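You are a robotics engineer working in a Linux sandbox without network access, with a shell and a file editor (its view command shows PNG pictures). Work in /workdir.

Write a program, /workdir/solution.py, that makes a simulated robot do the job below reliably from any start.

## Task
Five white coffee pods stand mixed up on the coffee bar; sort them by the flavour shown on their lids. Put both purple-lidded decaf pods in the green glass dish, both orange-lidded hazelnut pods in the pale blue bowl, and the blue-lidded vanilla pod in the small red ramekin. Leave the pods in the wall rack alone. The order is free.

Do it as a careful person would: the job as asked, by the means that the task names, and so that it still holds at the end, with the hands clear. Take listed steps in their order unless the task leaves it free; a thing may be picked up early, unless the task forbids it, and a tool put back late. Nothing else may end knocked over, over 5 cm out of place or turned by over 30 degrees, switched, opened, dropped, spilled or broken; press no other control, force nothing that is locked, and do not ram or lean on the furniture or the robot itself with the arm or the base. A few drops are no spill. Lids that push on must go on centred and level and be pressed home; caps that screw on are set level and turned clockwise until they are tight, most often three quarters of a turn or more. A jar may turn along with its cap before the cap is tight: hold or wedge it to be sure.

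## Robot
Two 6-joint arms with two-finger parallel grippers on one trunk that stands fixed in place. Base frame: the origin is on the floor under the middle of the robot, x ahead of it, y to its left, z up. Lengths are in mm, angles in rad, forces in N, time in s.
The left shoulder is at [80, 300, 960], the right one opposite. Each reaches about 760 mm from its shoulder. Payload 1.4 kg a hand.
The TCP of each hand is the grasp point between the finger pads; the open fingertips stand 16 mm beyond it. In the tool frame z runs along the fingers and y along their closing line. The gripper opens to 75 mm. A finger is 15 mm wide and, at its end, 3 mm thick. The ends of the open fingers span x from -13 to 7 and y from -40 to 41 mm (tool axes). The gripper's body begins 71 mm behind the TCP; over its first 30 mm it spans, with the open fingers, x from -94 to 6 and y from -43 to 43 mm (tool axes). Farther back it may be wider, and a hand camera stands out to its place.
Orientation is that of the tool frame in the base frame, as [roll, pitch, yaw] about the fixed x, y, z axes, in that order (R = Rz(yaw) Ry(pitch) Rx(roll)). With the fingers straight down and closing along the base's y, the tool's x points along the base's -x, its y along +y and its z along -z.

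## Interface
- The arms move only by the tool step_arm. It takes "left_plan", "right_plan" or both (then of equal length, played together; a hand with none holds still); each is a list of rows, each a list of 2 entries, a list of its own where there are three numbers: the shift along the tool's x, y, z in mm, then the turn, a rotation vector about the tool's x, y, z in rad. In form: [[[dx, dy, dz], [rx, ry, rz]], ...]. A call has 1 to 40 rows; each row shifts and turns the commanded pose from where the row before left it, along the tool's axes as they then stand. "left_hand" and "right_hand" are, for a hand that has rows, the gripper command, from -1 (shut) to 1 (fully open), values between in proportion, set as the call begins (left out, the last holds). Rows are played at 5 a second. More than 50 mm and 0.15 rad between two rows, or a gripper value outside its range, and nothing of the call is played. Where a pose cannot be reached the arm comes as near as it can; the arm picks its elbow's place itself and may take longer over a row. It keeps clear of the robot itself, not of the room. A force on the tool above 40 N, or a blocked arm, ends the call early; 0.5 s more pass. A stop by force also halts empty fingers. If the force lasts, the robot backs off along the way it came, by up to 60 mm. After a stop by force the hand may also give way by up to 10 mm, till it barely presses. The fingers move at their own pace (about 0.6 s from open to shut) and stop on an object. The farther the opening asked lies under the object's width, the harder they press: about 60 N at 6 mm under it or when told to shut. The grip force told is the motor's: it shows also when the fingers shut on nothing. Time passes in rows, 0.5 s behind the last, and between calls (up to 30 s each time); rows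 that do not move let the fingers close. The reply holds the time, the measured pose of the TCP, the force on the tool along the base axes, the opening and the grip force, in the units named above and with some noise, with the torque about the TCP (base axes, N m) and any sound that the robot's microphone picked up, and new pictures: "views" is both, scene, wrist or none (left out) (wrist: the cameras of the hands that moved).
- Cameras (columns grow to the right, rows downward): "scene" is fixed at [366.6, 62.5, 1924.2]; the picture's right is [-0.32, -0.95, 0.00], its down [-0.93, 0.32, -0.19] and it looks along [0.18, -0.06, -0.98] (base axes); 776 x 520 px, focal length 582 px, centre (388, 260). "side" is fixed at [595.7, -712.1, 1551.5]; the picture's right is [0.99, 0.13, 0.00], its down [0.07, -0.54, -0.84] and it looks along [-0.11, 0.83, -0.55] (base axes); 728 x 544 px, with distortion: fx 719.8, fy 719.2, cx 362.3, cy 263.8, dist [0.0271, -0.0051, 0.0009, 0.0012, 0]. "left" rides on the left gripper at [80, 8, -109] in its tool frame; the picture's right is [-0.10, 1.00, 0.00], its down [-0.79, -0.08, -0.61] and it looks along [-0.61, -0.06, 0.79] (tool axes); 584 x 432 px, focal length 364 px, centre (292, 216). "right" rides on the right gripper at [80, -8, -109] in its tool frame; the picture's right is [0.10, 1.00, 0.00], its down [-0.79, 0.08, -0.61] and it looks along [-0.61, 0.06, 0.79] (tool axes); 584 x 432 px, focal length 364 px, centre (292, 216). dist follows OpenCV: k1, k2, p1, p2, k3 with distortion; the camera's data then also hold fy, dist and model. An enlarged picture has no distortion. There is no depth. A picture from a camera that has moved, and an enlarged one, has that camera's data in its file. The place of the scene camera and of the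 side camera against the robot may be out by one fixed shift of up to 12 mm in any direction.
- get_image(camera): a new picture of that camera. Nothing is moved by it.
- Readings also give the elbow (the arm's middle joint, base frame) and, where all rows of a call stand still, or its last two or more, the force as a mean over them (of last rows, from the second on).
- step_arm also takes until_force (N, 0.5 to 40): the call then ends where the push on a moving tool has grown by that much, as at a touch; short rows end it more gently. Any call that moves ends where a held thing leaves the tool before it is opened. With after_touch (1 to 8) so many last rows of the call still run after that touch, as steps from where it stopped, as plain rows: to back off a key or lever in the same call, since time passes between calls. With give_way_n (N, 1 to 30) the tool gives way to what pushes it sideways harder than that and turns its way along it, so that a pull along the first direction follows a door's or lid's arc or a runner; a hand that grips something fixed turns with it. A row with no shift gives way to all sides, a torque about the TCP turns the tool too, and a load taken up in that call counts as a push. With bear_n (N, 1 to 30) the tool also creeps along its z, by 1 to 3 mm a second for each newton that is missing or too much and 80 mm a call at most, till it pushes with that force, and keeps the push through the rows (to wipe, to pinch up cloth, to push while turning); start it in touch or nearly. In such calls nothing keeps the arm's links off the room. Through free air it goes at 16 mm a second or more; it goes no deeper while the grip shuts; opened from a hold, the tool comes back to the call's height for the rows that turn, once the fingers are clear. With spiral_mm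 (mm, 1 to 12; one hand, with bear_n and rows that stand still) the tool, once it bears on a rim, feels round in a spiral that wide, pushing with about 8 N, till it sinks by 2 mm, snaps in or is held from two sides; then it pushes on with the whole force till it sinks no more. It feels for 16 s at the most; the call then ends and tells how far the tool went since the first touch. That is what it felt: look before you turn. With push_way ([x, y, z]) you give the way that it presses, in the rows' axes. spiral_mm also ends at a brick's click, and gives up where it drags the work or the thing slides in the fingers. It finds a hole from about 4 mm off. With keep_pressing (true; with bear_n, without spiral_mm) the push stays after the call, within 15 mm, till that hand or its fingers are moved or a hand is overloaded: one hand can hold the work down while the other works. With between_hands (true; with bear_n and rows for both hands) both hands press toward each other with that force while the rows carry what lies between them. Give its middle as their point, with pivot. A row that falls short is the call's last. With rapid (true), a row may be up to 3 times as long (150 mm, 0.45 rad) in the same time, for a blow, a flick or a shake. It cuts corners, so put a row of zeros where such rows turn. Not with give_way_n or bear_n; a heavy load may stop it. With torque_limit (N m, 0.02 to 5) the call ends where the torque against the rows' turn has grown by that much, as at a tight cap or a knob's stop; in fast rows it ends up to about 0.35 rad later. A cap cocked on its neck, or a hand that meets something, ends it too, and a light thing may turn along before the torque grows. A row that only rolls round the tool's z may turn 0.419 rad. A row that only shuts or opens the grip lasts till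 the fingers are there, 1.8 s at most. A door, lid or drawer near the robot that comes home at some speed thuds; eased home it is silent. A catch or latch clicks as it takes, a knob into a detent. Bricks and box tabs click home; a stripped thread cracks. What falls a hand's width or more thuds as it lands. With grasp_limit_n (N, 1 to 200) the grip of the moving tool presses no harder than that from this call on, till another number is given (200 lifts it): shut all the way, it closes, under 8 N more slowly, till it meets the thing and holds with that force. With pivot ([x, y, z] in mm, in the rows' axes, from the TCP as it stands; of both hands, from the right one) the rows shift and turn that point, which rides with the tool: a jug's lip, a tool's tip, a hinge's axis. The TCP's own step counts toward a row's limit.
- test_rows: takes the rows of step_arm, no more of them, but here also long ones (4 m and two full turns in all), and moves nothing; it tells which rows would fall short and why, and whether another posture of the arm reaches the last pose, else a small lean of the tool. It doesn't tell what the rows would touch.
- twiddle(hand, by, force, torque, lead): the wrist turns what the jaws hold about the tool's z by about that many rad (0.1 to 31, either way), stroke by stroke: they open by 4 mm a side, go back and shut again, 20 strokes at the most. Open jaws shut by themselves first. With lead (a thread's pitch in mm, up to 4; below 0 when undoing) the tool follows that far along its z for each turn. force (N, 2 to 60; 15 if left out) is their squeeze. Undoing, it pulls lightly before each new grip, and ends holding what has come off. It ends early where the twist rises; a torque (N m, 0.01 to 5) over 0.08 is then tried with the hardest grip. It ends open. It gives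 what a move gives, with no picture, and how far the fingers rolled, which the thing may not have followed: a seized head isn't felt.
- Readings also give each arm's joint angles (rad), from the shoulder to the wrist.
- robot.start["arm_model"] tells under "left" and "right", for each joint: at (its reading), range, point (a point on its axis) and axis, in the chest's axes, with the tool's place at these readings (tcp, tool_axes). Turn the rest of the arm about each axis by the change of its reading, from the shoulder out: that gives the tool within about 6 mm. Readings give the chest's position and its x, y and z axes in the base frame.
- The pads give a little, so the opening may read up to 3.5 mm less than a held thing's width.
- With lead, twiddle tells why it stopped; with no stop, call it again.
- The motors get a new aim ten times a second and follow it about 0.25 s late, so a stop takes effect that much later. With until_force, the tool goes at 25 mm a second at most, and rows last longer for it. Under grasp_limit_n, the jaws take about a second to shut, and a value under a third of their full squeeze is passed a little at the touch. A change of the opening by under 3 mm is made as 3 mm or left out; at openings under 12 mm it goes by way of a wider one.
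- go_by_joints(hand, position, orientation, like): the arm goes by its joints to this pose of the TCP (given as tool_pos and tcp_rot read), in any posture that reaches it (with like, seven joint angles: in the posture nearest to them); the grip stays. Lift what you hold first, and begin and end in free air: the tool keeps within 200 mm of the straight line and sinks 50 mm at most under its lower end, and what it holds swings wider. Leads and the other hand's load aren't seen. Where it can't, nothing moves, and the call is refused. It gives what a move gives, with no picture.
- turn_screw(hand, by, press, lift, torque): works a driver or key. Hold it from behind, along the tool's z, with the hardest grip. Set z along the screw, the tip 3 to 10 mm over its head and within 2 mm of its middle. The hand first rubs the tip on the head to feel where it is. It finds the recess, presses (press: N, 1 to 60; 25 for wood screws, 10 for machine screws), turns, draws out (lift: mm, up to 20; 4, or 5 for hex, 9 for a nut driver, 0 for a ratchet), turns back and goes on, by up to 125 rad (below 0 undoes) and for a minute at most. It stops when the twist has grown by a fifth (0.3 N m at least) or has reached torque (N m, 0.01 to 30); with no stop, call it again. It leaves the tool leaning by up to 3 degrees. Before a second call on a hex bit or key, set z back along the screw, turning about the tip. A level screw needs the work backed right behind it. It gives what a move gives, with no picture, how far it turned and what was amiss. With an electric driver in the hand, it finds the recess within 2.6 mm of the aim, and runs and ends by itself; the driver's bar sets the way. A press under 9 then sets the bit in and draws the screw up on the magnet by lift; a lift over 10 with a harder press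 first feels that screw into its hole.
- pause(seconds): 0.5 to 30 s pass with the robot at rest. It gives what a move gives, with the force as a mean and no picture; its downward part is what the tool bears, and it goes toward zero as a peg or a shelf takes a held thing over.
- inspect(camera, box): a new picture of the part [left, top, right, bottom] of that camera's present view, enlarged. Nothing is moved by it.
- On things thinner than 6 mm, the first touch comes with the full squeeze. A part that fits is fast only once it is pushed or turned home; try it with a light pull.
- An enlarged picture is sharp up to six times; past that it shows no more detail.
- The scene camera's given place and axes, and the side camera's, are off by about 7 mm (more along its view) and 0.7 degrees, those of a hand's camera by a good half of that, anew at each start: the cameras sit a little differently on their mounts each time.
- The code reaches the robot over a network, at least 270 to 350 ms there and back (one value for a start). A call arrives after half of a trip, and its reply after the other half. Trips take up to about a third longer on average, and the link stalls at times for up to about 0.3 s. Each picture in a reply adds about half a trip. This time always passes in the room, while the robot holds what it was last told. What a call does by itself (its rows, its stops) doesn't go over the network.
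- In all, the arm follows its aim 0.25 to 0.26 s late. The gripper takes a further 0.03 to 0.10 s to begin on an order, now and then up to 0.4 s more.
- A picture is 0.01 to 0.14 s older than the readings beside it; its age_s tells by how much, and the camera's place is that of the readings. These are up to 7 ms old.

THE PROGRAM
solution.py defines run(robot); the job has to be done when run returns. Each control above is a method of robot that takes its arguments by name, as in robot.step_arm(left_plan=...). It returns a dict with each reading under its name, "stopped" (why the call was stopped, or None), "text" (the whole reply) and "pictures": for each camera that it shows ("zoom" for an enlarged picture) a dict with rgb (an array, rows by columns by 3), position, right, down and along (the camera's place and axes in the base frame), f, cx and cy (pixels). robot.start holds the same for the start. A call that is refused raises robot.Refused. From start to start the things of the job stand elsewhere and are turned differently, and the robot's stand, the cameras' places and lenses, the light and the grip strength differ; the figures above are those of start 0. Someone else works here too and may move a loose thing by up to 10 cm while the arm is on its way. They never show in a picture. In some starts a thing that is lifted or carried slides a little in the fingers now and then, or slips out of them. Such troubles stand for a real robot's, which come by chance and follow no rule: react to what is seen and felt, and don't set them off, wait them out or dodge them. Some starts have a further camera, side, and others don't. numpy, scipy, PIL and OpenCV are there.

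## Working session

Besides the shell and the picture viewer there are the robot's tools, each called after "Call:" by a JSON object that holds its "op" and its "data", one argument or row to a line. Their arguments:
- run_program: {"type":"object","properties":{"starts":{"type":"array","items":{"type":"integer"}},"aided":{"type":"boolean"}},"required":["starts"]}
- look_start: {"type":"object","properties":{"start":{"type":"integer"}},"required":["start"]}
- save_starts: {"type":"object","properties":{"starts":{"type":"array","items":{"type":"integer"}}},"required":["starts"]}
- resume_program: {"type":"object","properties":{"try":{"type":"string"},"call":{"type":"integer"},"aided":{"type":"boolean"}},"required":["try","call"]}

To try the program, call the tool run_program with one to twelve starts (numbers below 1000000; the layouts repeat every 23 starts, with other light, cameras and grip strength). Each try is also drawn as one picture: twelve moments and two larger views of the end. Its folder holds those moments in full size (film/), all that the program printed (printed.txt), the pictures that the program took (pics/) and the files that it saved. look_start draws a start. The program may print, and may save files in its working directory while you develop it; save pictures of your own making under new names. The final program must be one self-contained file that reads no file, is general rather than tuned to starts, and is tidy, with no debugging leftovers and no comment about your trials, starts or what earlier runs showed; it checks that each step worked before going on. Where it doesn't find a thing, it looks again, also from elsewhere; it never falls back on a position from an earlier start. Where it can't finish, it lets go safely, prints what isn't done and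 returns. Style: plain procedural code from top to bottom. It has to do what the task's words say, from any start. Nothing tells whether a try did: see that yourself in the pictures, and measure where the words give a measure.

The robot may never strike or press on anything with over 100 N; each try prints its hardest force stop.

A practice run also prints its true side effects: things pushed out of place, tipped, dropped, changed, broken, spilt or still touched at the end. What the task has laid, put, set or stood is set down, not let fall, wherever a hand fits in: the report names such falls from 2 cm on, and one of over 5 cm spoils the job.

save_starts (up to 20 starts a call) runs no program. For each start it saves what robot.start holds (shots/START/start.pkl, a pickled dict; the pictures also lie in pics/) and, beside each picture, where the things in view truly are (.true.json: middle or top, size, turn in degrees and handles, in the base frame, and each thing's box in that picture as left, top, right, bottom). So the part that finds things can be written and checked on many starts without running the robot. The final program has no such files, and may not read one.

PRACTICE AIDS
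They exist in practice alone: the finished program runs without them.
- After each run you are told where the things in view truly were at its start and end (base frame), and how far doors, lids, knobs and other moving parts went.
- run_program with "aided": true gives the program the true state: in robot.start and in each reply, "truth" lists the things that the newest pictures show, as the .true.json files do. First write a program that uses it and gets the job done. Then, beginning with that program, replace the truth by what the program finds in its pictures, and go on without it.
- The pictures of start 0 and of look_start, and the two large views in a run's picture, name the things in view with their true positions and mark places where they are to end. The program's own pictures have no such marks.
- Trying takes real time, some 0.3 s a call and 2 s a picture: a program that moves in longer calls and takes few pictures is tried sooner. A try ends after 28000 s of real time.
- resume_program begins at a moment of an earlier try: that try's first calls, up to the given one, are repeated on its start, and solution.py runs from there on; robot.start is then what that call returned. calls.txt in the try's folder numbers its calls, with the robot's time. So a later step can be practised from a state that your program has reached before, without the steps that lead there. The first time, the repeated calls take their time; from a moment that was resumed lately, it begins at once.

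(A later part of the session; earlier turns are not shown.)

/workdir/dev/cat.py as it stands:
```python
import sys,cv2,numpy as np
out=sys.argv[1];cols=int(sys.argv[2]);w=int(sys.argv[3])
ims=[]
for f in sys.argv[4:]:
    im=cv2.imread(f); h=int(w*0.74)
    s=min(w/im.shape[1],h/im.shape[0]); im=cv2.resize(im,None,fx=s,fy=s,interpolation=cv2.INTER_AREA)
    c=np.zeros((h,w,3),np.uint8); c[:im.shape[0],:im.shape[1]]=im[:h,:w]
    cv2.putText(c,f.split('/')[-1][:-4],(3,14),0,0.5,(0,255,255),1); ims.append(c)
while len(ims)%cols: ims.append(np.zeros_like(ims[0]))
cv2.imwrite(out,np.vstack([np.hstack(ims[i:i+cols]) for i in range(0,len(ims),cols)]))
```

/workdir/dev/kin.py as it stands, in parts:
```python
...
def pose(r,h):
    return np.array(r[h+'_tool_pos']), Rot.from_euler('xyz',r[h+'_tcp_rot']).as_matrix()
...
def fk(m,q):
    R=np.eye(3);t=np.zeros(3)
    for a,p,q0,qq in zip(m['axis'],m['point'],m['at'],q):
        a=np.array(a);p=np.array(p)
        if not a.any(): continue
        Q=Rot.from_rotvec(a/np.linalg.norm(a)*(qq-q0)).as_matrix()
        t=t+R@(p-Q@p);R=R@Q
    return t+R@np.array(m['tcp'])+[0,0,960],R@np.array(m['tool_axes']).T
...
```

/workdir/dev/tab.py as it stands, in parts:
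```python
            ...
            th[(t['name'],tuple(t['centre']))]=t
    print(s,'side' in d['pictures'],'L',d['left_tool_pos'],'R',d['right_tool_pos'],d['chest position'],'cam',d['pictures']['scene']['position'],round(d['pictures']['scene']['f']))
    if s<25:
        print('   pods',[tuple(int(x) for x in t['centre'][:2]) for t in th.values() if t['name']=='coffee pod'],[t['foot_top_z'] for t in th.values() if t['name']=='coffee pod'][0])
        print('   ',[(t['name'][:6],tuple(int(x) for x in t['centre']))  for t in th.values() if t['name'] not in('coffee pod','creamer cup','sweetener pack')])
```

View /workdir/dev/a.png

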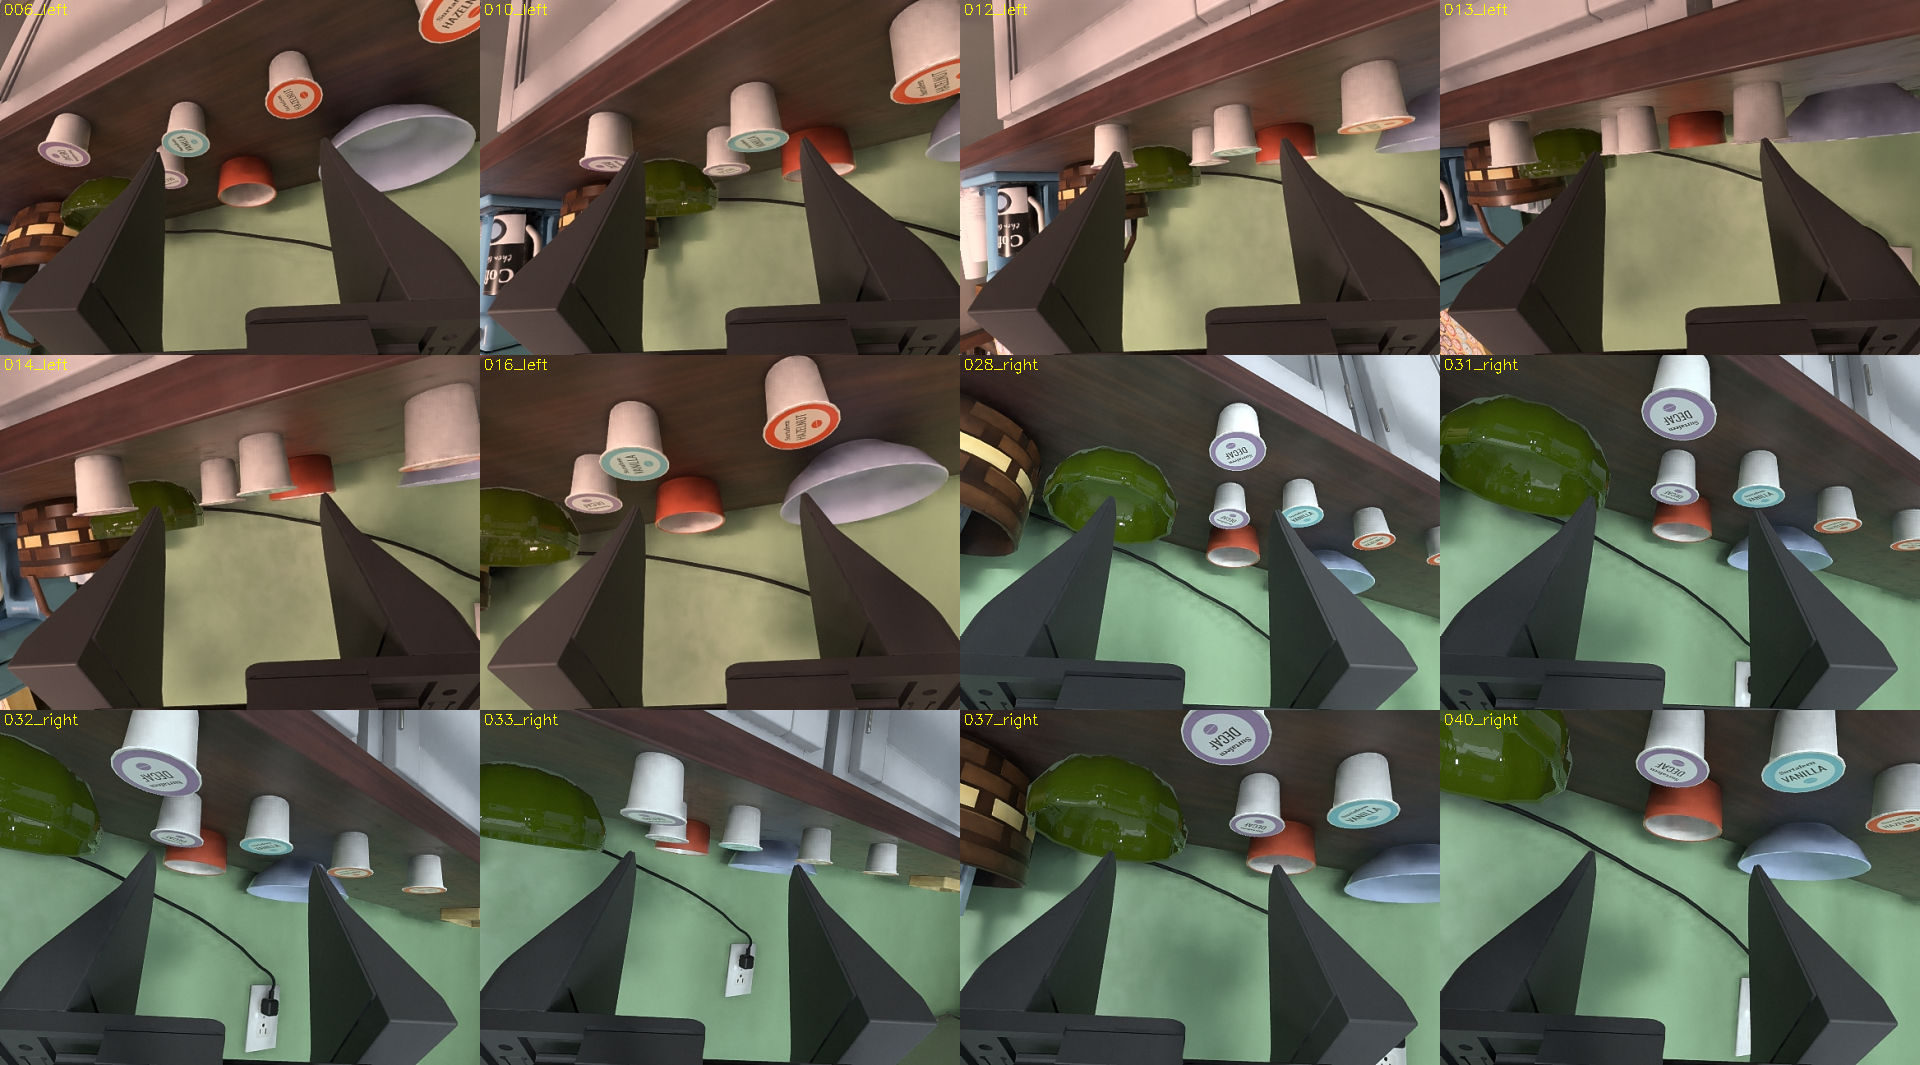

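```bash
cd /workdir; cat > dev/vis.py <<'E'
import numpy as np, cv2
from scipy.spatial.transform import Rotation as Rot
from scipy.optimize import least_squares
UP=np.array([0,0,1.])
# convex parts: (radius, depth under the top)
SHAPES={'pod':[[(25.5,0),(25.5,1.5)],[(21.3,2),(18.5,41),(17,44)]],
 'ramekin':[[(43,0),(42.5,20),(41,41),(38,45)]],
 'bowl':[[(85,0),(75,17),(61,33),(40,50)]],
 'dish':[[(73,0),(73,15),(68,33),(56,51),(35,66)]]}
HEIGHT={'pod':44,'ramekin':45,'bowl':50,'dish':66}
def unit(v): return v/np.linalg.norm(v,axis=-1,keepdims=True)
def turn(v): return Rot.from_rotvec(v).as_matrix()
def make_view(pic):
    rgb=np.asarray(pic['rgb'])
    lab=cv2.cvtColor(rgb.astype(np.float32)/255,cv2.COLOR_RGB2Lab)
    lab=cv2.GaussianBlur(lab,(0,0),0.8)
    R=Rot.from_matrix(np.c_[pic['right'],pic['down'],pic['along']]).as_matrix()
    return dict(p=np.array(pic['position'],float),R=R,f=pic['f'],c=np.array([pic['cx'],pic['cy']])-0.5,rgb=rgb,lab=lab,free=np.ones(rgb.shape[:2],np.uint8))
def project(v,X):
    q=(X-v['p'])@v['R']
    return v['c']+v['f']*q[...,:2]/np.maximum(q[...,2:],5)
def ring(top,axis,r,depth=0,n=48):
    a=unit(np.cross(axis,[0.6,0.8,0] if abs(axis[2])>0.7 else UP)); b=np.cross(axis,a)
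    t=np.arange(n)[:,None]*2*np.pi/n
    return top-depth*axis+r*(np.cos(t)*a+np.sin(t)*b)
def hulls(v,t):
    out=[]
    for part in SHAPES[t['kind']]:
        X=np.vstack([ring(t['p'],t['axis'],r,d) for r,d in part])
        if ((X-v['p'])@v['R'][:,2]).min()<15: continue
        out.append(X[cv2.convexHull(project(v,X).astype(np.float32),returnPoints=False)[:,0]])
    return out
def walk(v,X,step):
    X=np.vstack([X,X[:1]]); uv=project(v,X)
    d=np.diff(uv,axis=0); L=np.linalg.norm(d,axis=1)+1e-9; s=np.r_[0,np.cumsum(L)]
    at=np.linspace(0,s[-1],int(np.clip(s[-1]/step,24,200)),endpoint=False)
    i=np.searchsorted(s,at,side='right')-1
    P=X[i]+((at-s[i])/L[i])[:,None]*(X[i+1]-X[i])
    return P,np.c_[d[i,1],-d[i,0]]/L[i,None]
def inside(poly,uv,margin=0):
    e=np.roll(poly,-1,0)-poly; n=np.c_[e[:,1],-e[:,0]]/(np.linalg.norm(e,axis=1)[:,None]+1e-9)
    return ((uv@n.T-(poly*n).sum(1))<margin).all(1)
def outline(v,t,others=(),step=4):
    hs=hulls(v,t)
    if not hs: return np.zeros((0,3)),np.zeros((0,2)),np.zeros(0,int)
    polys=[project(v,h) for h in hs]
    Ps,Ns,Ks=[],[],[]
    facing=unit(v['p']-t['p'])@t['axis']
    for i,h in enumerate(hs):
        P,N=walk(v,h,step); keep=np.ones(len(P),bool)
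        for j,q in enumerate(polys):
            if j!=i: keep&=~inside(q,project(v,P),1)
        Ps.append(P[keep]);Ns.append(N[keep]);Ks.append(np.zeros(keep.sum(),int))
    if facing>0.2:
        X=ring(t['p'],t['axis'],SHAPES[t['kind']][0][0][0]-(0.8 if t['kind']=='pod' else 0))
        X=X[cv2.convexHull(project(v,X).astype(np.float32),returnPoints=False)[:,0]]
        P,N=walk(v,X,step); keep=inside(polys[-1],project(v,P),-3)
        Ps.append(P[keep]);Ns.append(N[keep]);Ks.append(np.ones(keep.sum(),int))
    P,N,K=np.vstack(Ps),np.vstack(Ns),np.concatenate(Ks)
    uv=project(v,P); keep=usable(v,uv)
    far=np.linalg.norm(t['p']-v['p'])
    for o in others:
        if o is not t and np.linalg.norm(o['p']-v['p'])<far:
            for h in hulls(v,o): keep&=~inside(project(v,h),uv,3)
    return P[keep],N[keep],K[keep]
def usable(v,uv):
    H,W=v['free'].shape
    i=np.rint(uv).astype(int)
    ok=(i[...,0]>2)&(i[...,0]<W-3)&(i[...,1]>2)&(i[...,1]<H-3)
    return ok&(v['free'][i[...,1].clip(0,H-1),i[...,0].clip(0,W-1)]>0)
def sample(im,uv):
    uv=np.asarray(uv,np.float32)
    m=uv.reshape(len(uv),-1,2)
    o=cv2.remap(im,m,None,cv2.INTER_LINEAR,borderMode=cv2.BORDER_REPLICATE)
    return o.reshape(uv.shape[:-1]+im.shape[2:])
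def edges(v,uv,N,span):
    s=np.arange(-span-1,span+1.01,0.5)
    c=sample(v['lab'],uv[:,None]+s[:,None]*N[:,None])
    g=np.linalg.norm(c[:,2:]-c[:,:-2],axis=2); s=s[1:-1]
    peak=(g[:,1:-1]>=g[:,:-2])&(g[:,1:-1]>g[:,2:])
    i=np.argmax(g[:,1:-1]*peak*np.exp(-0.5*(s[1:-1]/span)**2*1.5),1)+1
    k=np.arange(len(uv)); a,b,c=g[k,i-1],g[k,i],g[k,i+1]
    off=s[i]+0.5*(0.5*(a-c)/np.minimum(a-2*b+c,-1e-6)).clip(-1,1)
    return off,b*peak.any(1)
def edge_maps(v):
    if 'maps' not in v:
        gx=cv2.Sobel(v['lab'],-1,1,0,scale=1/8); gy=cv2.Sobel(v['lab'],-1,0,1,scale=1/8)
        xx,xy,yy=(gx*gx).sum(2),(gx*gy).sum(2),(gy*gy).sum(2)
        g=[np.sqrt(np.maximum(xx*np.cos(a)**2+2*xy*np.cos(a)*np.sin(a)+yy*np.sin(a)**2,0)) for a in np.arange(12)*np.pi/12]
        m=[]
        for i in range(12):
            e=np.maximum(g[i]-2*g[(i+6)%12]-0.7,0)
            m.append(cv2.GaussianBlur(cv2.dilate(e/(e+2),np.ones((3,3))),(0,0),1)*v['free'])
        v['maps']=np.array(m)
    return v['maps']
def edge_score(v,uv,N):
    m=edge_maps(v); H,W=m.shape[1:]
    b=np.rint(np.arctan2(N[:,1],N[:,0])*12/np.pi).astype(int)%12
    i=np.rint(uv).astype(int)
    return m[b,i[...,1].clip(0,H-1),i[...,0].clip(0,W-1)].mean(-1)
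def finger_solids(width):
    out=[]
    for s in (-1,1):
        pts=[(x,s*(width/2+y),z) for z,xs,ys in ((17,(-3,8),(-1,4)),(0,(-13,8),(-1,7)),(-60,(-75,9),(-1,30)),(-72,(-75,9),(-1,30))) for x in xs for y in ys]
        out.append(np.array(pts))
    out.append(np.array([(x,y,z) for x in (-90,8) for y in (-70,70) for z in (-58,-80)]))
    return out
def mask_hand(v,p,R,width,grow=4):
    m=np.zeros_like(v['free'])
    for X in finger_solids(width):
        cv2.fillConvexPoly(m,cv2.convexHull(np.rint(project(v,p+X@R.T)).astype(np.int32)),1)
    v['free']=1-cv2.dilate(m,np.ones((2*grow+1,)*2,np.uint8))
def align(v,things,span=50):
    o=[outline(v,t,things,8) for t in things]
    P=np.vstack([a[0] for a in o]);N=np.vstack([a[1] for a in o])
    if len(P)<30: return None
    best=(0,)
    g=np.arange(-span,span+1,3); sh=np.stack(np.meshgrid(g,g),-1).reshape(-1,1,2)
    for roll in np.radians(np.arange(-8,8.1,1.5)):
        for dz in (-12,0,12):
            w=dict(v,R=v['R']@turn([0,0,roll]),p=v['p']+dz*v['R'][:,2])
            sc=edge_score(v,project(w,P)+sh,N); i=sc.argmax()
            if sc[i]>best[0]: best=(sc[i],w,sh[i,0])
    sc,w,d=best
    w['R']=w['R']@turn([d[1]/v['f'],-d[0]/v['f'],0])
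    for sp in (9,7,5,4,3,3):
        o=[outline(w,t,things) for t in things]
        P=np.vstack([a[0] for a in o]);N=np.vstack([a[1] for a in o])
        wt=np.concatenate([np.full(len(a[0]),0.3 if t['kind']=='dish' else 1) for a,t in zip(o,things)])
        uv=project(w,P); off,g=edges(w,uv,N,sp); tg=uv+off[:,None]*N; wt=wt*g/(g+3)
        def mv(x): return dict(w,p=w['p']+x[:3],R=w['R']@turn(x[3:]/300))
        r=least_squares(lambda x:np.r_[wt*((project(mv(x),P)-tg)*N).sum(1),x/30],np.zeros(6),loss='cauchy',f_scale=sp/5)
        w=mv(r.x)
    w['inl']=np.mean((abs(r.fun[:-6])<wt)&(g>2)); w['n']=len(P); w['sc']=sc
    return w
def draw(v,things,col=(0,255,255),im=None):
    if im is None:
        im=v['rgb'][:,:,::-1].copy()
        cs,_=cv2.findContours(1-v['free'],cv2.RETR_LIST,cv2.CHAIN_APPROX_NONE); cv2.drawContours(im,cs,-1,(255,0,255),1)
    for t in things:
        for u in project(v,outline(v,t,things)[0]): cv2.circle(im,tuple(int(x) for x in np.rint(u*8)),6,col,-1,cv2.LINE_AA,3)
    return im
NAMES={'coffee pod':'pod','ramekin':'ramekin','cereal bowl':'bowl','candy dish':'dish'}
def from_truth(T):
    T=T if isinstance(T,list) else T['things']
    return [dict(kind=NAMES[t['name']],p=np.array([*t['centre'][:2],t['foot_top_z'][1]]),axis=UP) for t in T if t['name'] in NAMES]
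E
cat > dev/pnp.py <<'E'
import sys,pickle; sys.path.insert(0,'dev')
from vis import *; from kin import *
res={}
for s in (0,2,6,8):
    log=pickle.load(open(f'runs/004_start{s}/log.pkl','rb'))
    things=from_truth(log[0]['truth']); out=[]
    for k,r in enumerate(log[5:],5):
        for t in from_truth(r.get('truth') or []):
            if t['kind']!='pod': [o for o in things if o['kind']==t['kind']][0]['p']=t['p']
        for h in ('left','right'):
            if h in r.get('pictures',{}):
                v=make_view(r['pictures'][h]); p,R=pose(r,h); mask_hand(v,p,R,r[h+'_gripper_width'])
                w=align(v,things)
                if w is None: continue
                dR=w['R']@v['R'].T
                tcp=w['p']+dR@(p-v['p'])
                if s in(0,6): print(s,h,k,'inl %.2f'%w['inl'],w['n'],'dtcp',(tcp-p).round(1),'rot(tool)',np.degrees(R.T@Rot.from_matrix(dR).as_rotvec()).round(2))
                w.pop('maps',0); v.pop('maps',0)
                out.append(dict(h=h,k=k,v=v,w=w,q=r[h+'_joint angles'],p=p,R=R,things=[dict(t) for t in things],force=r[h+'_force'],cmd=r['cmd'][h]))
                cv2.imwrite(f'dev/o/{s}_{k}.png',draw(w,things))
    res[s]=(log[0]['arm_model'],out)
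pickle.dump(res,open('dev/pnp.pkl','wb'))
E
mkdir -p dev/o; time python3 dev/pnp.py; python3 dev/cat.py dev/a.png 3 584 dev/o/6_{6,8,9,11,24,25}.png
```

```text
0 left 5 inl 0.80 327 dtcp [-3.1  5.8 -3.6] rot(tool) [ 0.8   3.34 -1.25]
0 left 6 inl 0.78 543 dtcp [-3.   8.5 -6.5] rot(tool) [-0.01  3.4  -0.87]
0 left 7 inl 0.71 361 dtcp [-1.5 10.9 -4.5] rot(tool) [ 1.23  3.61 -1.45]
0 left 8 inl 0.69 501 dtcp [-1.4 10.1 -8.7] rot(tool) [ 0.18  3.59 -0.73]
0 left 9 inl 0.83 448 dtcp [  0.3  11.8 -12.3] rot(tool) [ 0.25  3.91 -0.64]
0 left 10 inl 0.80 300 dtcp [ -1.3   8.7 -13.5] rot(tool) [ 0.09  4.07 -0.62]
0 left 11 inl 0.86 392 dtcp [  0.1   6.5 -17.2] rot(tool) [ 0.41  3.67 -0.45]
0 left 12 inl 0.81 401 dtcp [  1.8  11.1 -14.6] rot(tool) [-0.52  3.69  0.65]
0 left 13 inl 0.70 574 dtcp [-2.5  6.1 -9.1] rot(tool) [-0.96  3.24  0.43]
0 left 14 inl 0.74 562 dtcp [-2.7  4.8 -8.4] rot(tool) [ 1.24  3.43 -1.79]
0 left 15 inl 0.68 510 dtcp [  0.2   8.6 -12.6] rot(tool) [ 0.26  3.88 -0.72]
0 left 16 inl 0.63 324 dtcp [ -4.3   6.3 -15.8] rot(tool) [ 0.45  3.44 -0.3 ]
0 left 17 inl 0.77 400 dtcp [-2.6  6.4 -4.8] rot(tool) [ 1.68  3.14 -1.2 ]
0 left 18 inl 0.78 369 dtcp [-3.2  5.8 -4.9] rot(tool) [-0.39  3.45 -0.52]
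0 left 19 inl 0.80 544 dtcp [-2.6  8.8 -6.3] rot(tool) [-0.23  3.29 -0.91]
0 right 21 inl 0.86 347 dtcp [2.9 7.8 7.8] rot(tool) [-2.15 -4.75 -0.21]
0 right 22 inl 0.78 555 dtcp [ 2.9 10.6  7.4] rot(tool) [-2.86 -4.22 -0.25]
0 right 23 inl 0.79 432 dtcp [-0.6 12.2  8.7] rot(tool) [-1.45 -4.86 -0.82]
0 right 24 inl 0.74 554 dtcp [-1.9 10.1 11.6] rot(tool) [-2.81 -3.82 -0.39]
0 right 25 inl 0.82 445 dtcp [-4.5 11.1 15.6] rot(tool) [-2.59 -3.67 -0.39]
0 right 26 inl 0.90 393 dtcp [-7.5 11.  19.3] rot(tool) [-2.64 -3.78 -0.65]
0 right 27 inl 0.71 426 dtcp [-8.3  9.2 22.1] rot(tool) [-2.79 -3.63 -0.75]
0 right 28 inl 0.84 404 dtcp [-6.2 10.2 18.9] rot(tool) [-3.23 -2.82  0.35]
0 right 29 inl 0.68 596 dtcp [-0.9 10.7 12.4] rot(tool) [-3.83 -2.34  0.33]
0 right 30 inl 0.66 581 dtcp [-2.2  8.  15.5] rot(tool) [-1.39 -4.6  -1.25]
0 right 31 inl 0.59 353 dtcp [ 0.1  8.6 13.1] rot(tool) [-2.7  -3.49 -0.28]
0 right 32 inl 0.57 247 dtcp [-10.   10.   12.7] rot(tool) [-0.78 -5.36 -0.49]
0 right 33 inl 0.73 445 dtcp [ 0.2 12.2  8.8] rot(tool) [-1.03 -5.01 -1.15]
0 right 34 inl 0.75 442 dtcp [4.5 8.6 8.4] rot(tool) [-3.78 -3.17  0.04]
0 right 35 inl 0.78 553 dtcp [ 2.8 10.3  7.4] rot(tool) [-2.84 -4.07 -0.05]
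6 left 5 inl 0.77 288 dtcp [  2.    4.  -13.4] rot(tool) [1.1  4.23 1.07]
6 left 6 inl 0.73 442 dtcp [  2.8   8.2 -16.1] rot(tool) [0.39 5.06 1.22]
6 left 7 inl 0.77 315 dtcp [  5.2   9.3 -17. ] rot(tool) [2.44 4.14 0.65]
6 left 8 inl 0.72 496 dtcp [  5.5  10.  -18.7] rot(tool) [0.89 4.97 1.42]
6 left 9 inl 0.81 369 dtcp [  7.5   9.1 -19.4] rot(tool) [0.19 5.09 1.17]
6 left 10 inl 0.80 299 dtcp [  9.7   7.  -20. ] rot(tool) [0.57 5.64 1.17]
6 left 11 inl 0.81 350 dtcp [ 14.1   4.8 -23.1] rot(tool) [0.88 5.28 1.6 ]
6 left 12 inl 0.82 365 dtcp [ 13.7   9.5 -20.6] rot(tool) [-0.35  4.82  2.85]
6 left 13 inl 0.64 557 dtcp [  6.2   8.5 -17. ] rot(tool) [-0.74  4.14  2.68]
6 left 14 inl 0.62 531 dtcp [  3.9   0.8 -18.3] rot(tool) [ 1.86  4.5  -0.48]
6 left 15 inl 0.67 460 dtcp [  2.6   8.2 -19.9] rot(tool) [0.66 5.47 1.23]
6 left 16 inl 0.60 393 dtcp [  1.9   1.9 -22.9] rot(tool) [0.37 5.2  1.16]
6 left 17 inl 0.68 362 dtcp [  3.8   2.8 -15.1] rot(tool) [2.36 3.9  0.54]
6 left 18 inl 0.75 351 dtcp [  2.5   7.9 -14. ] rot(tool) [-0.16  4.88  1.72]
6 left 19 inl 0.72 450 dtcp [  2.8   8.7 -15.8] rot(tool) [0.28 4.78 1.  ]
6 right 21 inl 0.79 238 dtcp [-0.1 -1.  -5.2] rot(tool) [ 1.11  0.8  -1.82]
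6 right 22 inl 0.76 412 dtcp [ 1.5  0.3 -7.6] rot(tool) [ 1.07  0.45 -2.21]
6 right 23 inl 0.80 398 dtcp [ 1.6 -0.3 -7.5] rot(tool) [ 1.01  1.33 -1.98]
6 right 24 inl 0.75 521 dtcp [ 0.7  0.2 -7.6] rot(tool) [ 1.07  1.02 -2.47]
6 right 25 inl 0.80 502 dtcp [ 3.4  0.4 -7.7] rot(tool) [ 0.97  1.19 -2.18]
6 right 26 inl 0.80 368 dtcp [ 2.9  2.1 -6. ] rot(tool) [ 0.72  1.12 -2.27]
6 right 27 inl 0.74 338 dtcp [ 4.3  2.7 -6.5] rot(tool) [ 0.5   1.19 -2.14]
6 right 28 inl 0.75 444 dtcp [ 4.5 -0.1 -5.9] rot(tool) [ 0.9   0.59 -2.55]
6 right 29 inl 0.71 519 dtcp [ 2.6  2.8 -5.5] rot(tool) [ 0.93  0.17 -2.6 ]
6 right 30 inl 0.73 535 dtcp [ 1.1  3.9 -8.3] rot(tool) [ 0.61  1.33 -1.81]
6 right 31 inl 0.64 476 dtcp [ 2.7  1.6 -7.8] rot(tool) [ 0.99  1.19 -2.11]
6 right 32 inl 0.59 383 dtcp [ 1.8  3.8 -7.4] rot(tool) [ 0.75  1.22 -2.27]
6 right 33 inl 0.76 367 dtcp [ 1.1  2.7 -6.8] rot(tool) [ 0.85  1.31 -2.06]
6 right 34 inl 0.78 321 dtcp [ 1.8  0.1 -6.6] rot(tool) [ 0.91  0.41 -2.31]
6 right 35 inl 0.78 412 dtcp [ 2.1  0.2 -7.3] rot(tool) [ 1.23  0.39 -2.1 ]
real	1m0.474s
user	0m56.309s
sys	0m4.009s
```

View /workdir/dev/a.png

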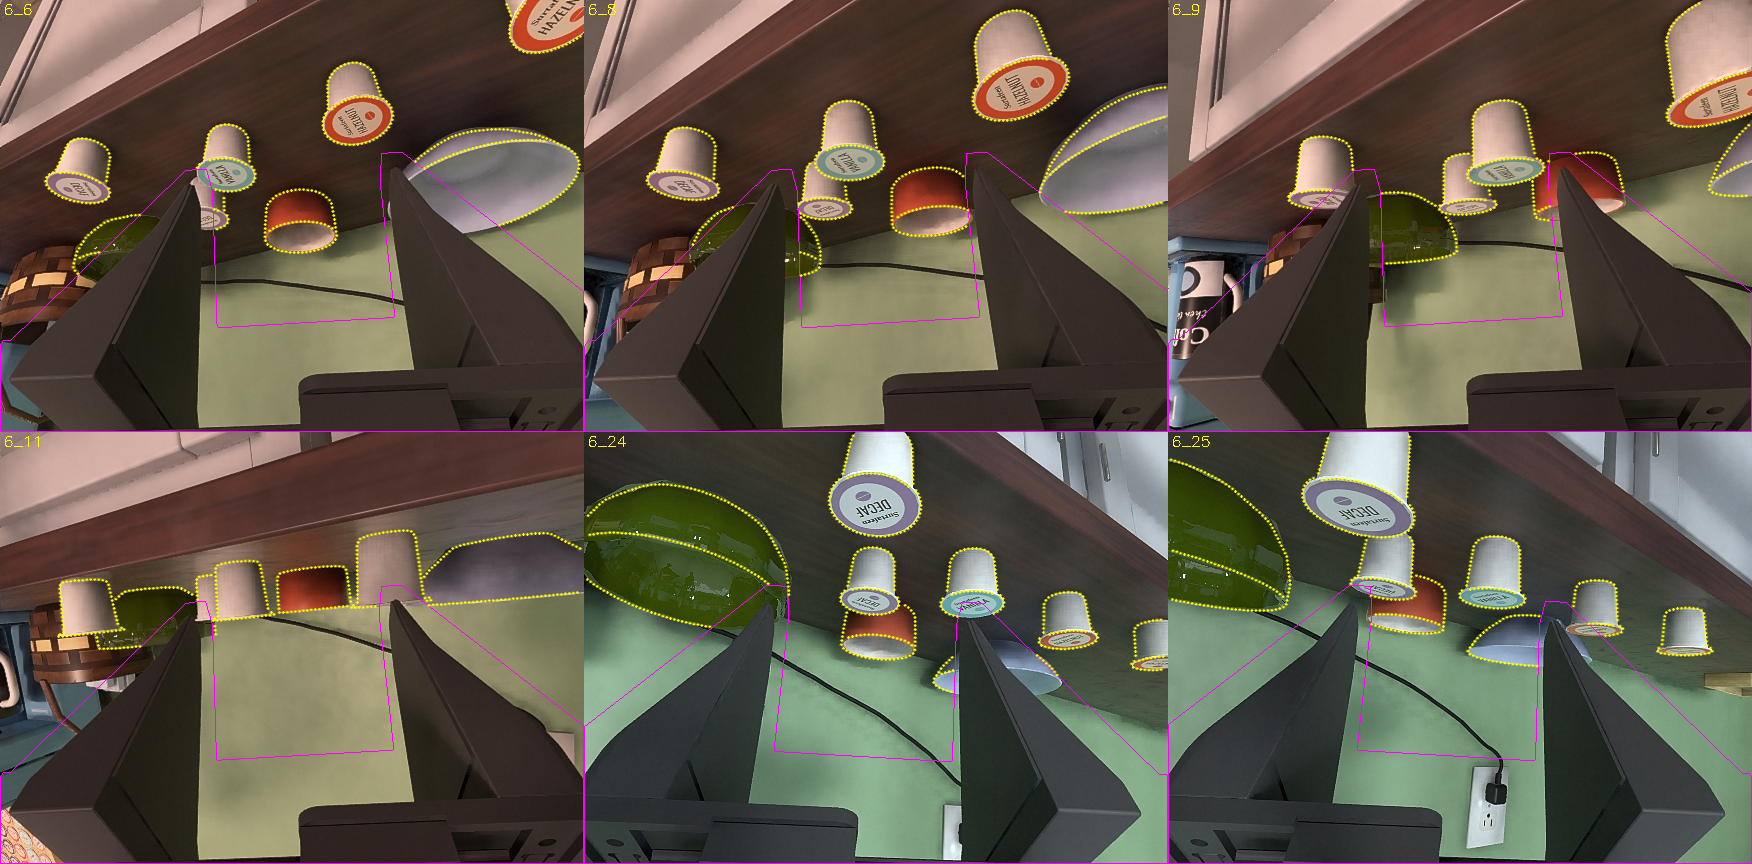

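```bash
cd /workdir; cat > dev/prof.py <<'E'
import sys,pickle; sys.path.insert(0,'dev')
from vis import *; import vis
res=pickle.load(open('dev/pnp.pkl','rb'))
def refine(w,things,its=2):
    for sp in (3,)*its:
        o=[outline(w,t,things) for t in things]
        P=np.vstack([a[0] for a in o]);N=np.vstack([a[1] for a in o])
        wt=np.concatenate([np.full(len(a[0]),0.2 if t['kind']=='dish' else 1) for a,t in zip(o,things)])
        uv=project(w,P); off,g=edges(w,uv,N,sp); tg=uv+off[:,None]*N; wt=wt*g/(g+3)
        def mv(x): return dict(w,p=w['p']+x[:3],R=w['R']@turn(x[3:]/300))
        r=least_squares(lambda x:np.r_[wt*((project(mv(x),P)-tg)*N).sum(1),x/30],np.zeros(6),loss='cauchy',f_scale=sp/5)
        w=mv(r.x)
    return w
D={k:[] for k in SHAPES}
for s,(m,out) in res.items():
    for o in out:
        w=o['w']=refine(o['w'],o['things'])
        for t in o['things']:
            P,N,K=outline(w,t,o['things'])
            if len(P)<5: continue
            off,g=edges(w,project(w,P),N,5)
            z=(P-w['p'])@w['R'][:,2]
            n3=N@w['R'][:,:2].T
            D[t['kind']]+=list(np.c_[t['p'][2]-P[:,2],off*z/w['f'],K,n3[:,2],g,z,np.linalg.norm((P-t['p'])[:,:2],axis=1)])
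pickle.dump(res,open('dev/pnp.pkl','wb'))
for k,d in D.items():
    d=np.array(d); print(k); d=d[(d[:,4]>2.5)&(d[:,5]<380)]
    def st(m): return '%.2f(%d)'%(np.median(d[m,1]),m.sum()) if m.sum()>15 else '-'
    print(' inner rim',st(d[:,2]==1),'| top side',st((d[:,0]<1.7)&(d[:,2]==0)&(abs(d[:,3])<0.5)),'top up',st((d[:,0]<1.7)&(d[:,2]==0)&(d[:,3]>0.5)),'top down',st((d[:,0]<1.7)&(d[:,2]==0)&(d[:,3]<-0.5)))
    b=np.linspace(1.7,HEIGHT[k]-0.2,9)
    print(' ',[(round((a+c)/2),st((d[:,0]>a)&(d[:,0]<=c)&(d[:,2]==0))) for a,c in zip(b,b[1:])],'foot',st(d[:,0]>HEIGHT[k]-0.2))
E
python3 dev/prof.py
```

```text
pod
 inner rim -0.16(3423) | top side -0.01(1935) top up -0.00(5975) top down -0.03(882)
  [(4, '0.56(167)'), (10, '0.20(476)'), (15, '0.19(820)'), (20, '0.17(926)'), (25, '0.13(900)'), (31, '0.10(842)'), (36, '0.07(855)'), (41, '0.25(1364)')] foot 0.36(2836)
ramekin
 inner rim -1.09(851) | top side -0.25(70) top up -1.36(460) top down -
  [(4, '-0.51(73)'), (10, '-0.91(80)'), (15, '-1.17(80)'), (21, '-1.51(79)'), (26, '-1.48(76)'), (31, '-1.44(76)'), (37, '-1.29(71)'), (42, '-0.83(139)')] foot -0.63(590)
bowl
 inner rim -0.93(1421) | top side 0.09(155) top up -0.07(671) top down 0.23(46)
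  [(5, '0.06(85)'), (11, '-0.15(94)'), (17, '1.30(198)'), (23, '3.17(100)'), (29, '3.04(100)'), (35, '1.96(351)'), (41, '2.19(94)'), (47, '3.04(99)')] foot 3.04(435)
dish
 inner rim -0.58(1607) | top side -0.76(182) top up 0.10(1725) top down -
  [(6, '0.17(189)'), (14, '0.78(291)'), (22, '1.09(208)'), (30, '0.86(440)'), (38, '0.67(226)'), (46, '0.65(228)'), (54, '0.08(1098)'), (62, '0.31(145)')] foot -1.57(421)
```

```bash
cd /workdir; python3 - <<'E'
import re
s=open('dev/vis.py').read()
a=s.index("SHAPES=");b=s.index("def unit")
s=s[:a]+"""SHAPES={'pod':[[(25.5,0),(25.5,1.5)],[(21.6,2),(18.6,41.5),(17.6,44)]],
 'ramekin':[[(42.6,0),(39.8,41),(37.5,44)]],
 'bowl':[[(85,0),(79,13),(72,25),(62,36),(44,50)]],
 'dish':[[(73,0),(74,16),(69,33),(56,51),(33,66)]]}
HEIGHT={'pod':44,'ramekin':44,'bowl':50,'dish':66}
"""+s[b:]
open('dev/vis.py','w').write(s)
import pickle
res=pickle.load(open('dev/pnp.pkl','rb'))
for s,(m,out) in res.items():
    for o in out:
        for t in o['things']:
            if t['kind']=='ramekin': t['p']=t['p'].copy(); t['p'][2]=969
pickle.dump(res,open('dev/pnp.pkl','wb'))
E
python3 dev/prof.py
cat > dev/errfit.py <<'E'
import sys,pickle; sys.path.insert(0,'dev')
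from vis import *; from kin import *
res=pickle.load(open('dev/pnp.pkl','rb'))
J=[0,1,3,4,5,6]
def chain(m,q):
    R=np.eye(3);t=np.zeros(3);A=[];Pt=[]
    for a,p,q0,qq in zip(m['axis'],m['point'],m['at'],q):
        a=np.array(a);p=np.array(p)
        if not a.any(): continue
        A.append(R@a);Pt.append(t+R@p)
        Q=turn(unit(a)*(qq-q0)); t=t+R@(p-Q@p);R=R@Q
    return np.array(A),np.array(Pt),t+R@np.array(m['tcp'])
def grav(m,q):
    A,P,tcp=chain(m,q)
    C=[(P[1]+P[2])/2,(P[2]+P[3])/2,P[4],(P[5]+tcp)/2]; M=[1.3,1.0,0.6,0.7]; first=[1,2,3,5]
    return np.array([sum(A[j]@np.cross(c-P[j],[0,0,-9.81e-3*mm]) for c,mm,f in zip(C,M,first) if f>=j) for j in range(6)])
for s,(am,out) in res.items():
  for h in ('left','right'):
    O=[o for o in out if o['h']==h and o['w']['inl']>0.5]; m=am[h]
    for o in O:
        o['g']=grav(m,o['q']); o['p0'],o['R0']=fk(m,o['q'])
        X=[]
        for t in o['things']:
            if len(outline(o['w'],t,o['things'])[0])>25: X.append(t['p'])
        o['X']=np.array(X)
    def f(x,mode,show=False):
        r=[];E=[]
        for o in O:
            q=np.array(o['q']); q[J]+=x[:6]/300
            if mode>=1: q[J[1:4]]+=x[12:15]/300*o['g'][1:4]
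            p,R=fk(m,q); dR=R@o['R0'].T
            Rt=dR@o['R']; pt=p+dR@(o['p']-o['p0'])
            cp=pt+dR@(o['v']['p']-o['p'])+Rt@x[6:9]; cR=dR@o['v']['R']@turn(x[9:12]/300)
            if mode>=2: cp=cp+x[15:18]
            a=(o['X']-cp)@cR; b=(o['X']-o['w']['p'])@o['w']['R']
            r.append(((a-b)*[1,1,0.5]).ravel()); E.append(np.r_[(a-b).mean(0),np.degrees(Rot.from_matrix(cR.T@o['w']['R']).as_rotvec())])
        if show: return np.array(E)
        return np.r_[np.concatenate(r),x[:6]/20,x[6:9]/3,x[9:12]/3,x[12:15]/3,x[15:]/5]
    for mode in (0,1):
        r=least_squares(f,np.zeros(18),args=(mode,)); E=f(r.x,mode,True)
        print(s,h,mode,'rms',E.std(0).round(2),'dq',np.degrees(r.x[:6]/300).round(1),'cam',r.x[6:9].round(1),np.degrees(r.x[9:12]/300).round(1),'flex',np.degrees(r.x[12:15]/300).round(2) if mode else '')
print(O[0]['g'],O[6]['g'])
E
python3 dev/errfit.py
```

```text
pod
 inner rim -0.12(3454) | top side 0.04(1932) top up -0.04(5955) top down 0.02(793)
  [(4, '0.41(177)'), (10, '-0.02(487)'), (15, '0.00(830)'), (20, '0.01(939)'), (25, '-0.01(874)'), (31, '0.00(841)'), (36, '-0.01(839)'), (41, '0.04(1207)')] foot 0.12(3061)
ramekin
 inner rim -1.84(826) | top side 0.21(77) top up -0.39(456) top down -
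  [(4, '-0.06(69)'), (10, '-0.09(72)'), (15, '-0.26(82)'), (20, '-0.29(75)'), (25, '-0.33(77)'), (31, '-0.21(70)'), (36, '-0.20(75)'), (41, '-0.07(135)')] foot -0.44(570)
bowl
 inner rim -1.09(1488) | top side 0.15(149) top up -0.07(661) top down 0.35(21)
  [(5, '-0.09(77)'), (11, '-0.59(121)'), (17, '-0.03(84)'), (23, '0.44(237)'), (29, '0.20(97)'), (35, '-0.87(406)'), (41, '-0.52(101)'), (47, '0.72(86)')] foot 0.99(453)
dish
 inner rim -0.58(1608) | top side -0.91(169) top up 0.06(1698) top down -
  [(6, '-0.15(184)'), (14, '0.04(319)'), (22, '0.67(207)'), (30, '0.08(467)'), (38, '0.37(223)'), (46, '0.57(225)'), (54, '0.29(1129)'), (62, '0.84(153)')] foot -0.92(355)
0 left 0 rms [2.3  2.14 2.39 0.23 0.28 0.16] dq [-0.7  1.1  0.7  1.5 -0.5  0.2] cam [-4.2  3.  -5. ] [ 0.5 -0.1 -0.3] flex 
0 left 1 rms [2.22 1.06 1.11 0.27 0.26 0.08] dq [-0.3  2.8 -3.3  3.   0.5  0.4] cam [-1.   4.7 -1.6] [-0.2 -0.5 -0.7] flex [-0.09  0.29  0.5 ]
0 right 0 rms [2.17 2.51 2.06 0.38 0.26 0.51] dq [ 0.6  0.6 -1.5 -0.7 -1.5  0.3] cam [ 1.1 -0.6 -6.2] [-2.   0.5  0.2] flex 
0 right 1 rms [1.91 0.46 1.   0.46 0.17 0.23] dq [-0.2 -2.7  3.9 -3.5 -3.1  0.2] cam [-3.2  2.5 -6.3] [-0.5  0.1 -0.5] flex [ 0.16 -0.36  0.07]
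2 left 0 rms [1.45 0.87 0.56 0.24 0.36 0.28] dq [ 0.1  0.9 -0.5  0.3 -0.   1.7] cam [ 2.6 -0.1 -8.5] [-0.6  0.1 -0. ] flex 
2 left 1 rms [1.46 0.84 0.47 0.24 0.34 0.28] dq [ 0.2  0.1 -0.7  0.1  0.   1.7] cam [ 2.3 -0.  -6.6] [-0.2  0.1 -0.1] flex [0.04 0.07 0.31]
2 right 0 rms [1.42 0.9  0.8  0.31 0.2  0.2 ] dq [-0.1  0.5 -0.   0.1 -0.4  3.6] cam [-4.7  1.1 -3.1] [-0.9  0.4  0.6] flex 
2 right 1 rms [1.45 0.92 0.65 0.24 0.19 0.16] dq [-0.1 -0.2  0.6 -0.5 -0.4  3.6] cam [-4.7  1.  -1.3] [-0.6  0.3  0.6] flex [ 0.04 -0.1   0.63]
6 left 0 rms [2.51 3.17 3.45 0.29 0.18 0.18] dq [-0.3  1.6  0.2  2.7 -0.6 -1.8] cam [-8.6  5.9  5. ] [ 0.6  0.2 -0.5] flex 
6 left 1 rms [2.48 1.31 1.42 0.39 0.18 0.1 ] dq [ 0.1  3.6 -4.1  3.9  0.7 -1.4] cam [-3.6  7.4 11.4] [-0.2 -0.5 -0.9] flex [-0.12  0.18  1.46]
6 right 0 rms [1.56 1.07 1.43 0.19 0.19 0.11] dq [ 0.5  0.8  0.1  0.   1.6 -1.4] cam [-1.4  1.1  0.7] [0.1 0.5 0. ] flex 
6 right 1 rms [1.51 0.89 0.77 0.12 0.15 0.16] dq [ 0.7  0.4 -1.5  0.3  1.9 -1.3] cam [-0.5  0.2  3.9] [0.3 0.6 0.2] flex [0.02 0.21 0.31]
8 left 0 rms [1.53 1.61 1.13 0.24 0.22 0.27] dq [ 0.7 -0.6  0.2 -1.3  0.5 -0. ] cam [ 2.4  0.2 -1.9] [-0.3 -0.2 -0.1] flex 
8 left 1 rms [1.59 0.61 0.8  0.34 0.21 0.22] dq [ 0.5 -1.9  2.4 -2.4  0.  -0.1] cam [ 1.  -0.5 -2.9] [ 0.1 -0.   0.1] flex [ 0.1  -0.21  0.14]
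8 right 0 rms [1.2  1.07 1.05 0.21 0.25 0.28] dq [ 0.5 -0.   0.2 -1.   0.1 -2. ] cam [-5.7  1.4 -6. ] [-0.6  0.2 -0.1] flex 
8 right 1 rms [1.26 0.66 1.02 0.22 0.22 0.24] dq [ 0.2 -1.   1.5 -1.8 -0.3 -2. ] cam [-6.7  2.4 -5.9] [-0.2  0.1 -0.2] flex [ 0.08 -0.14  0.34]
[0.00000000e+00 6.05362548e+00 4.60908869e+00 6.88263052e-01
 1.68358212e-02 7.54750250e-04] [ 0.00000000e+00  3.83816898e+00  5.76347169e+00  1.51245714e+00
  6.13121439e-04 -4.09314467e-04]
```

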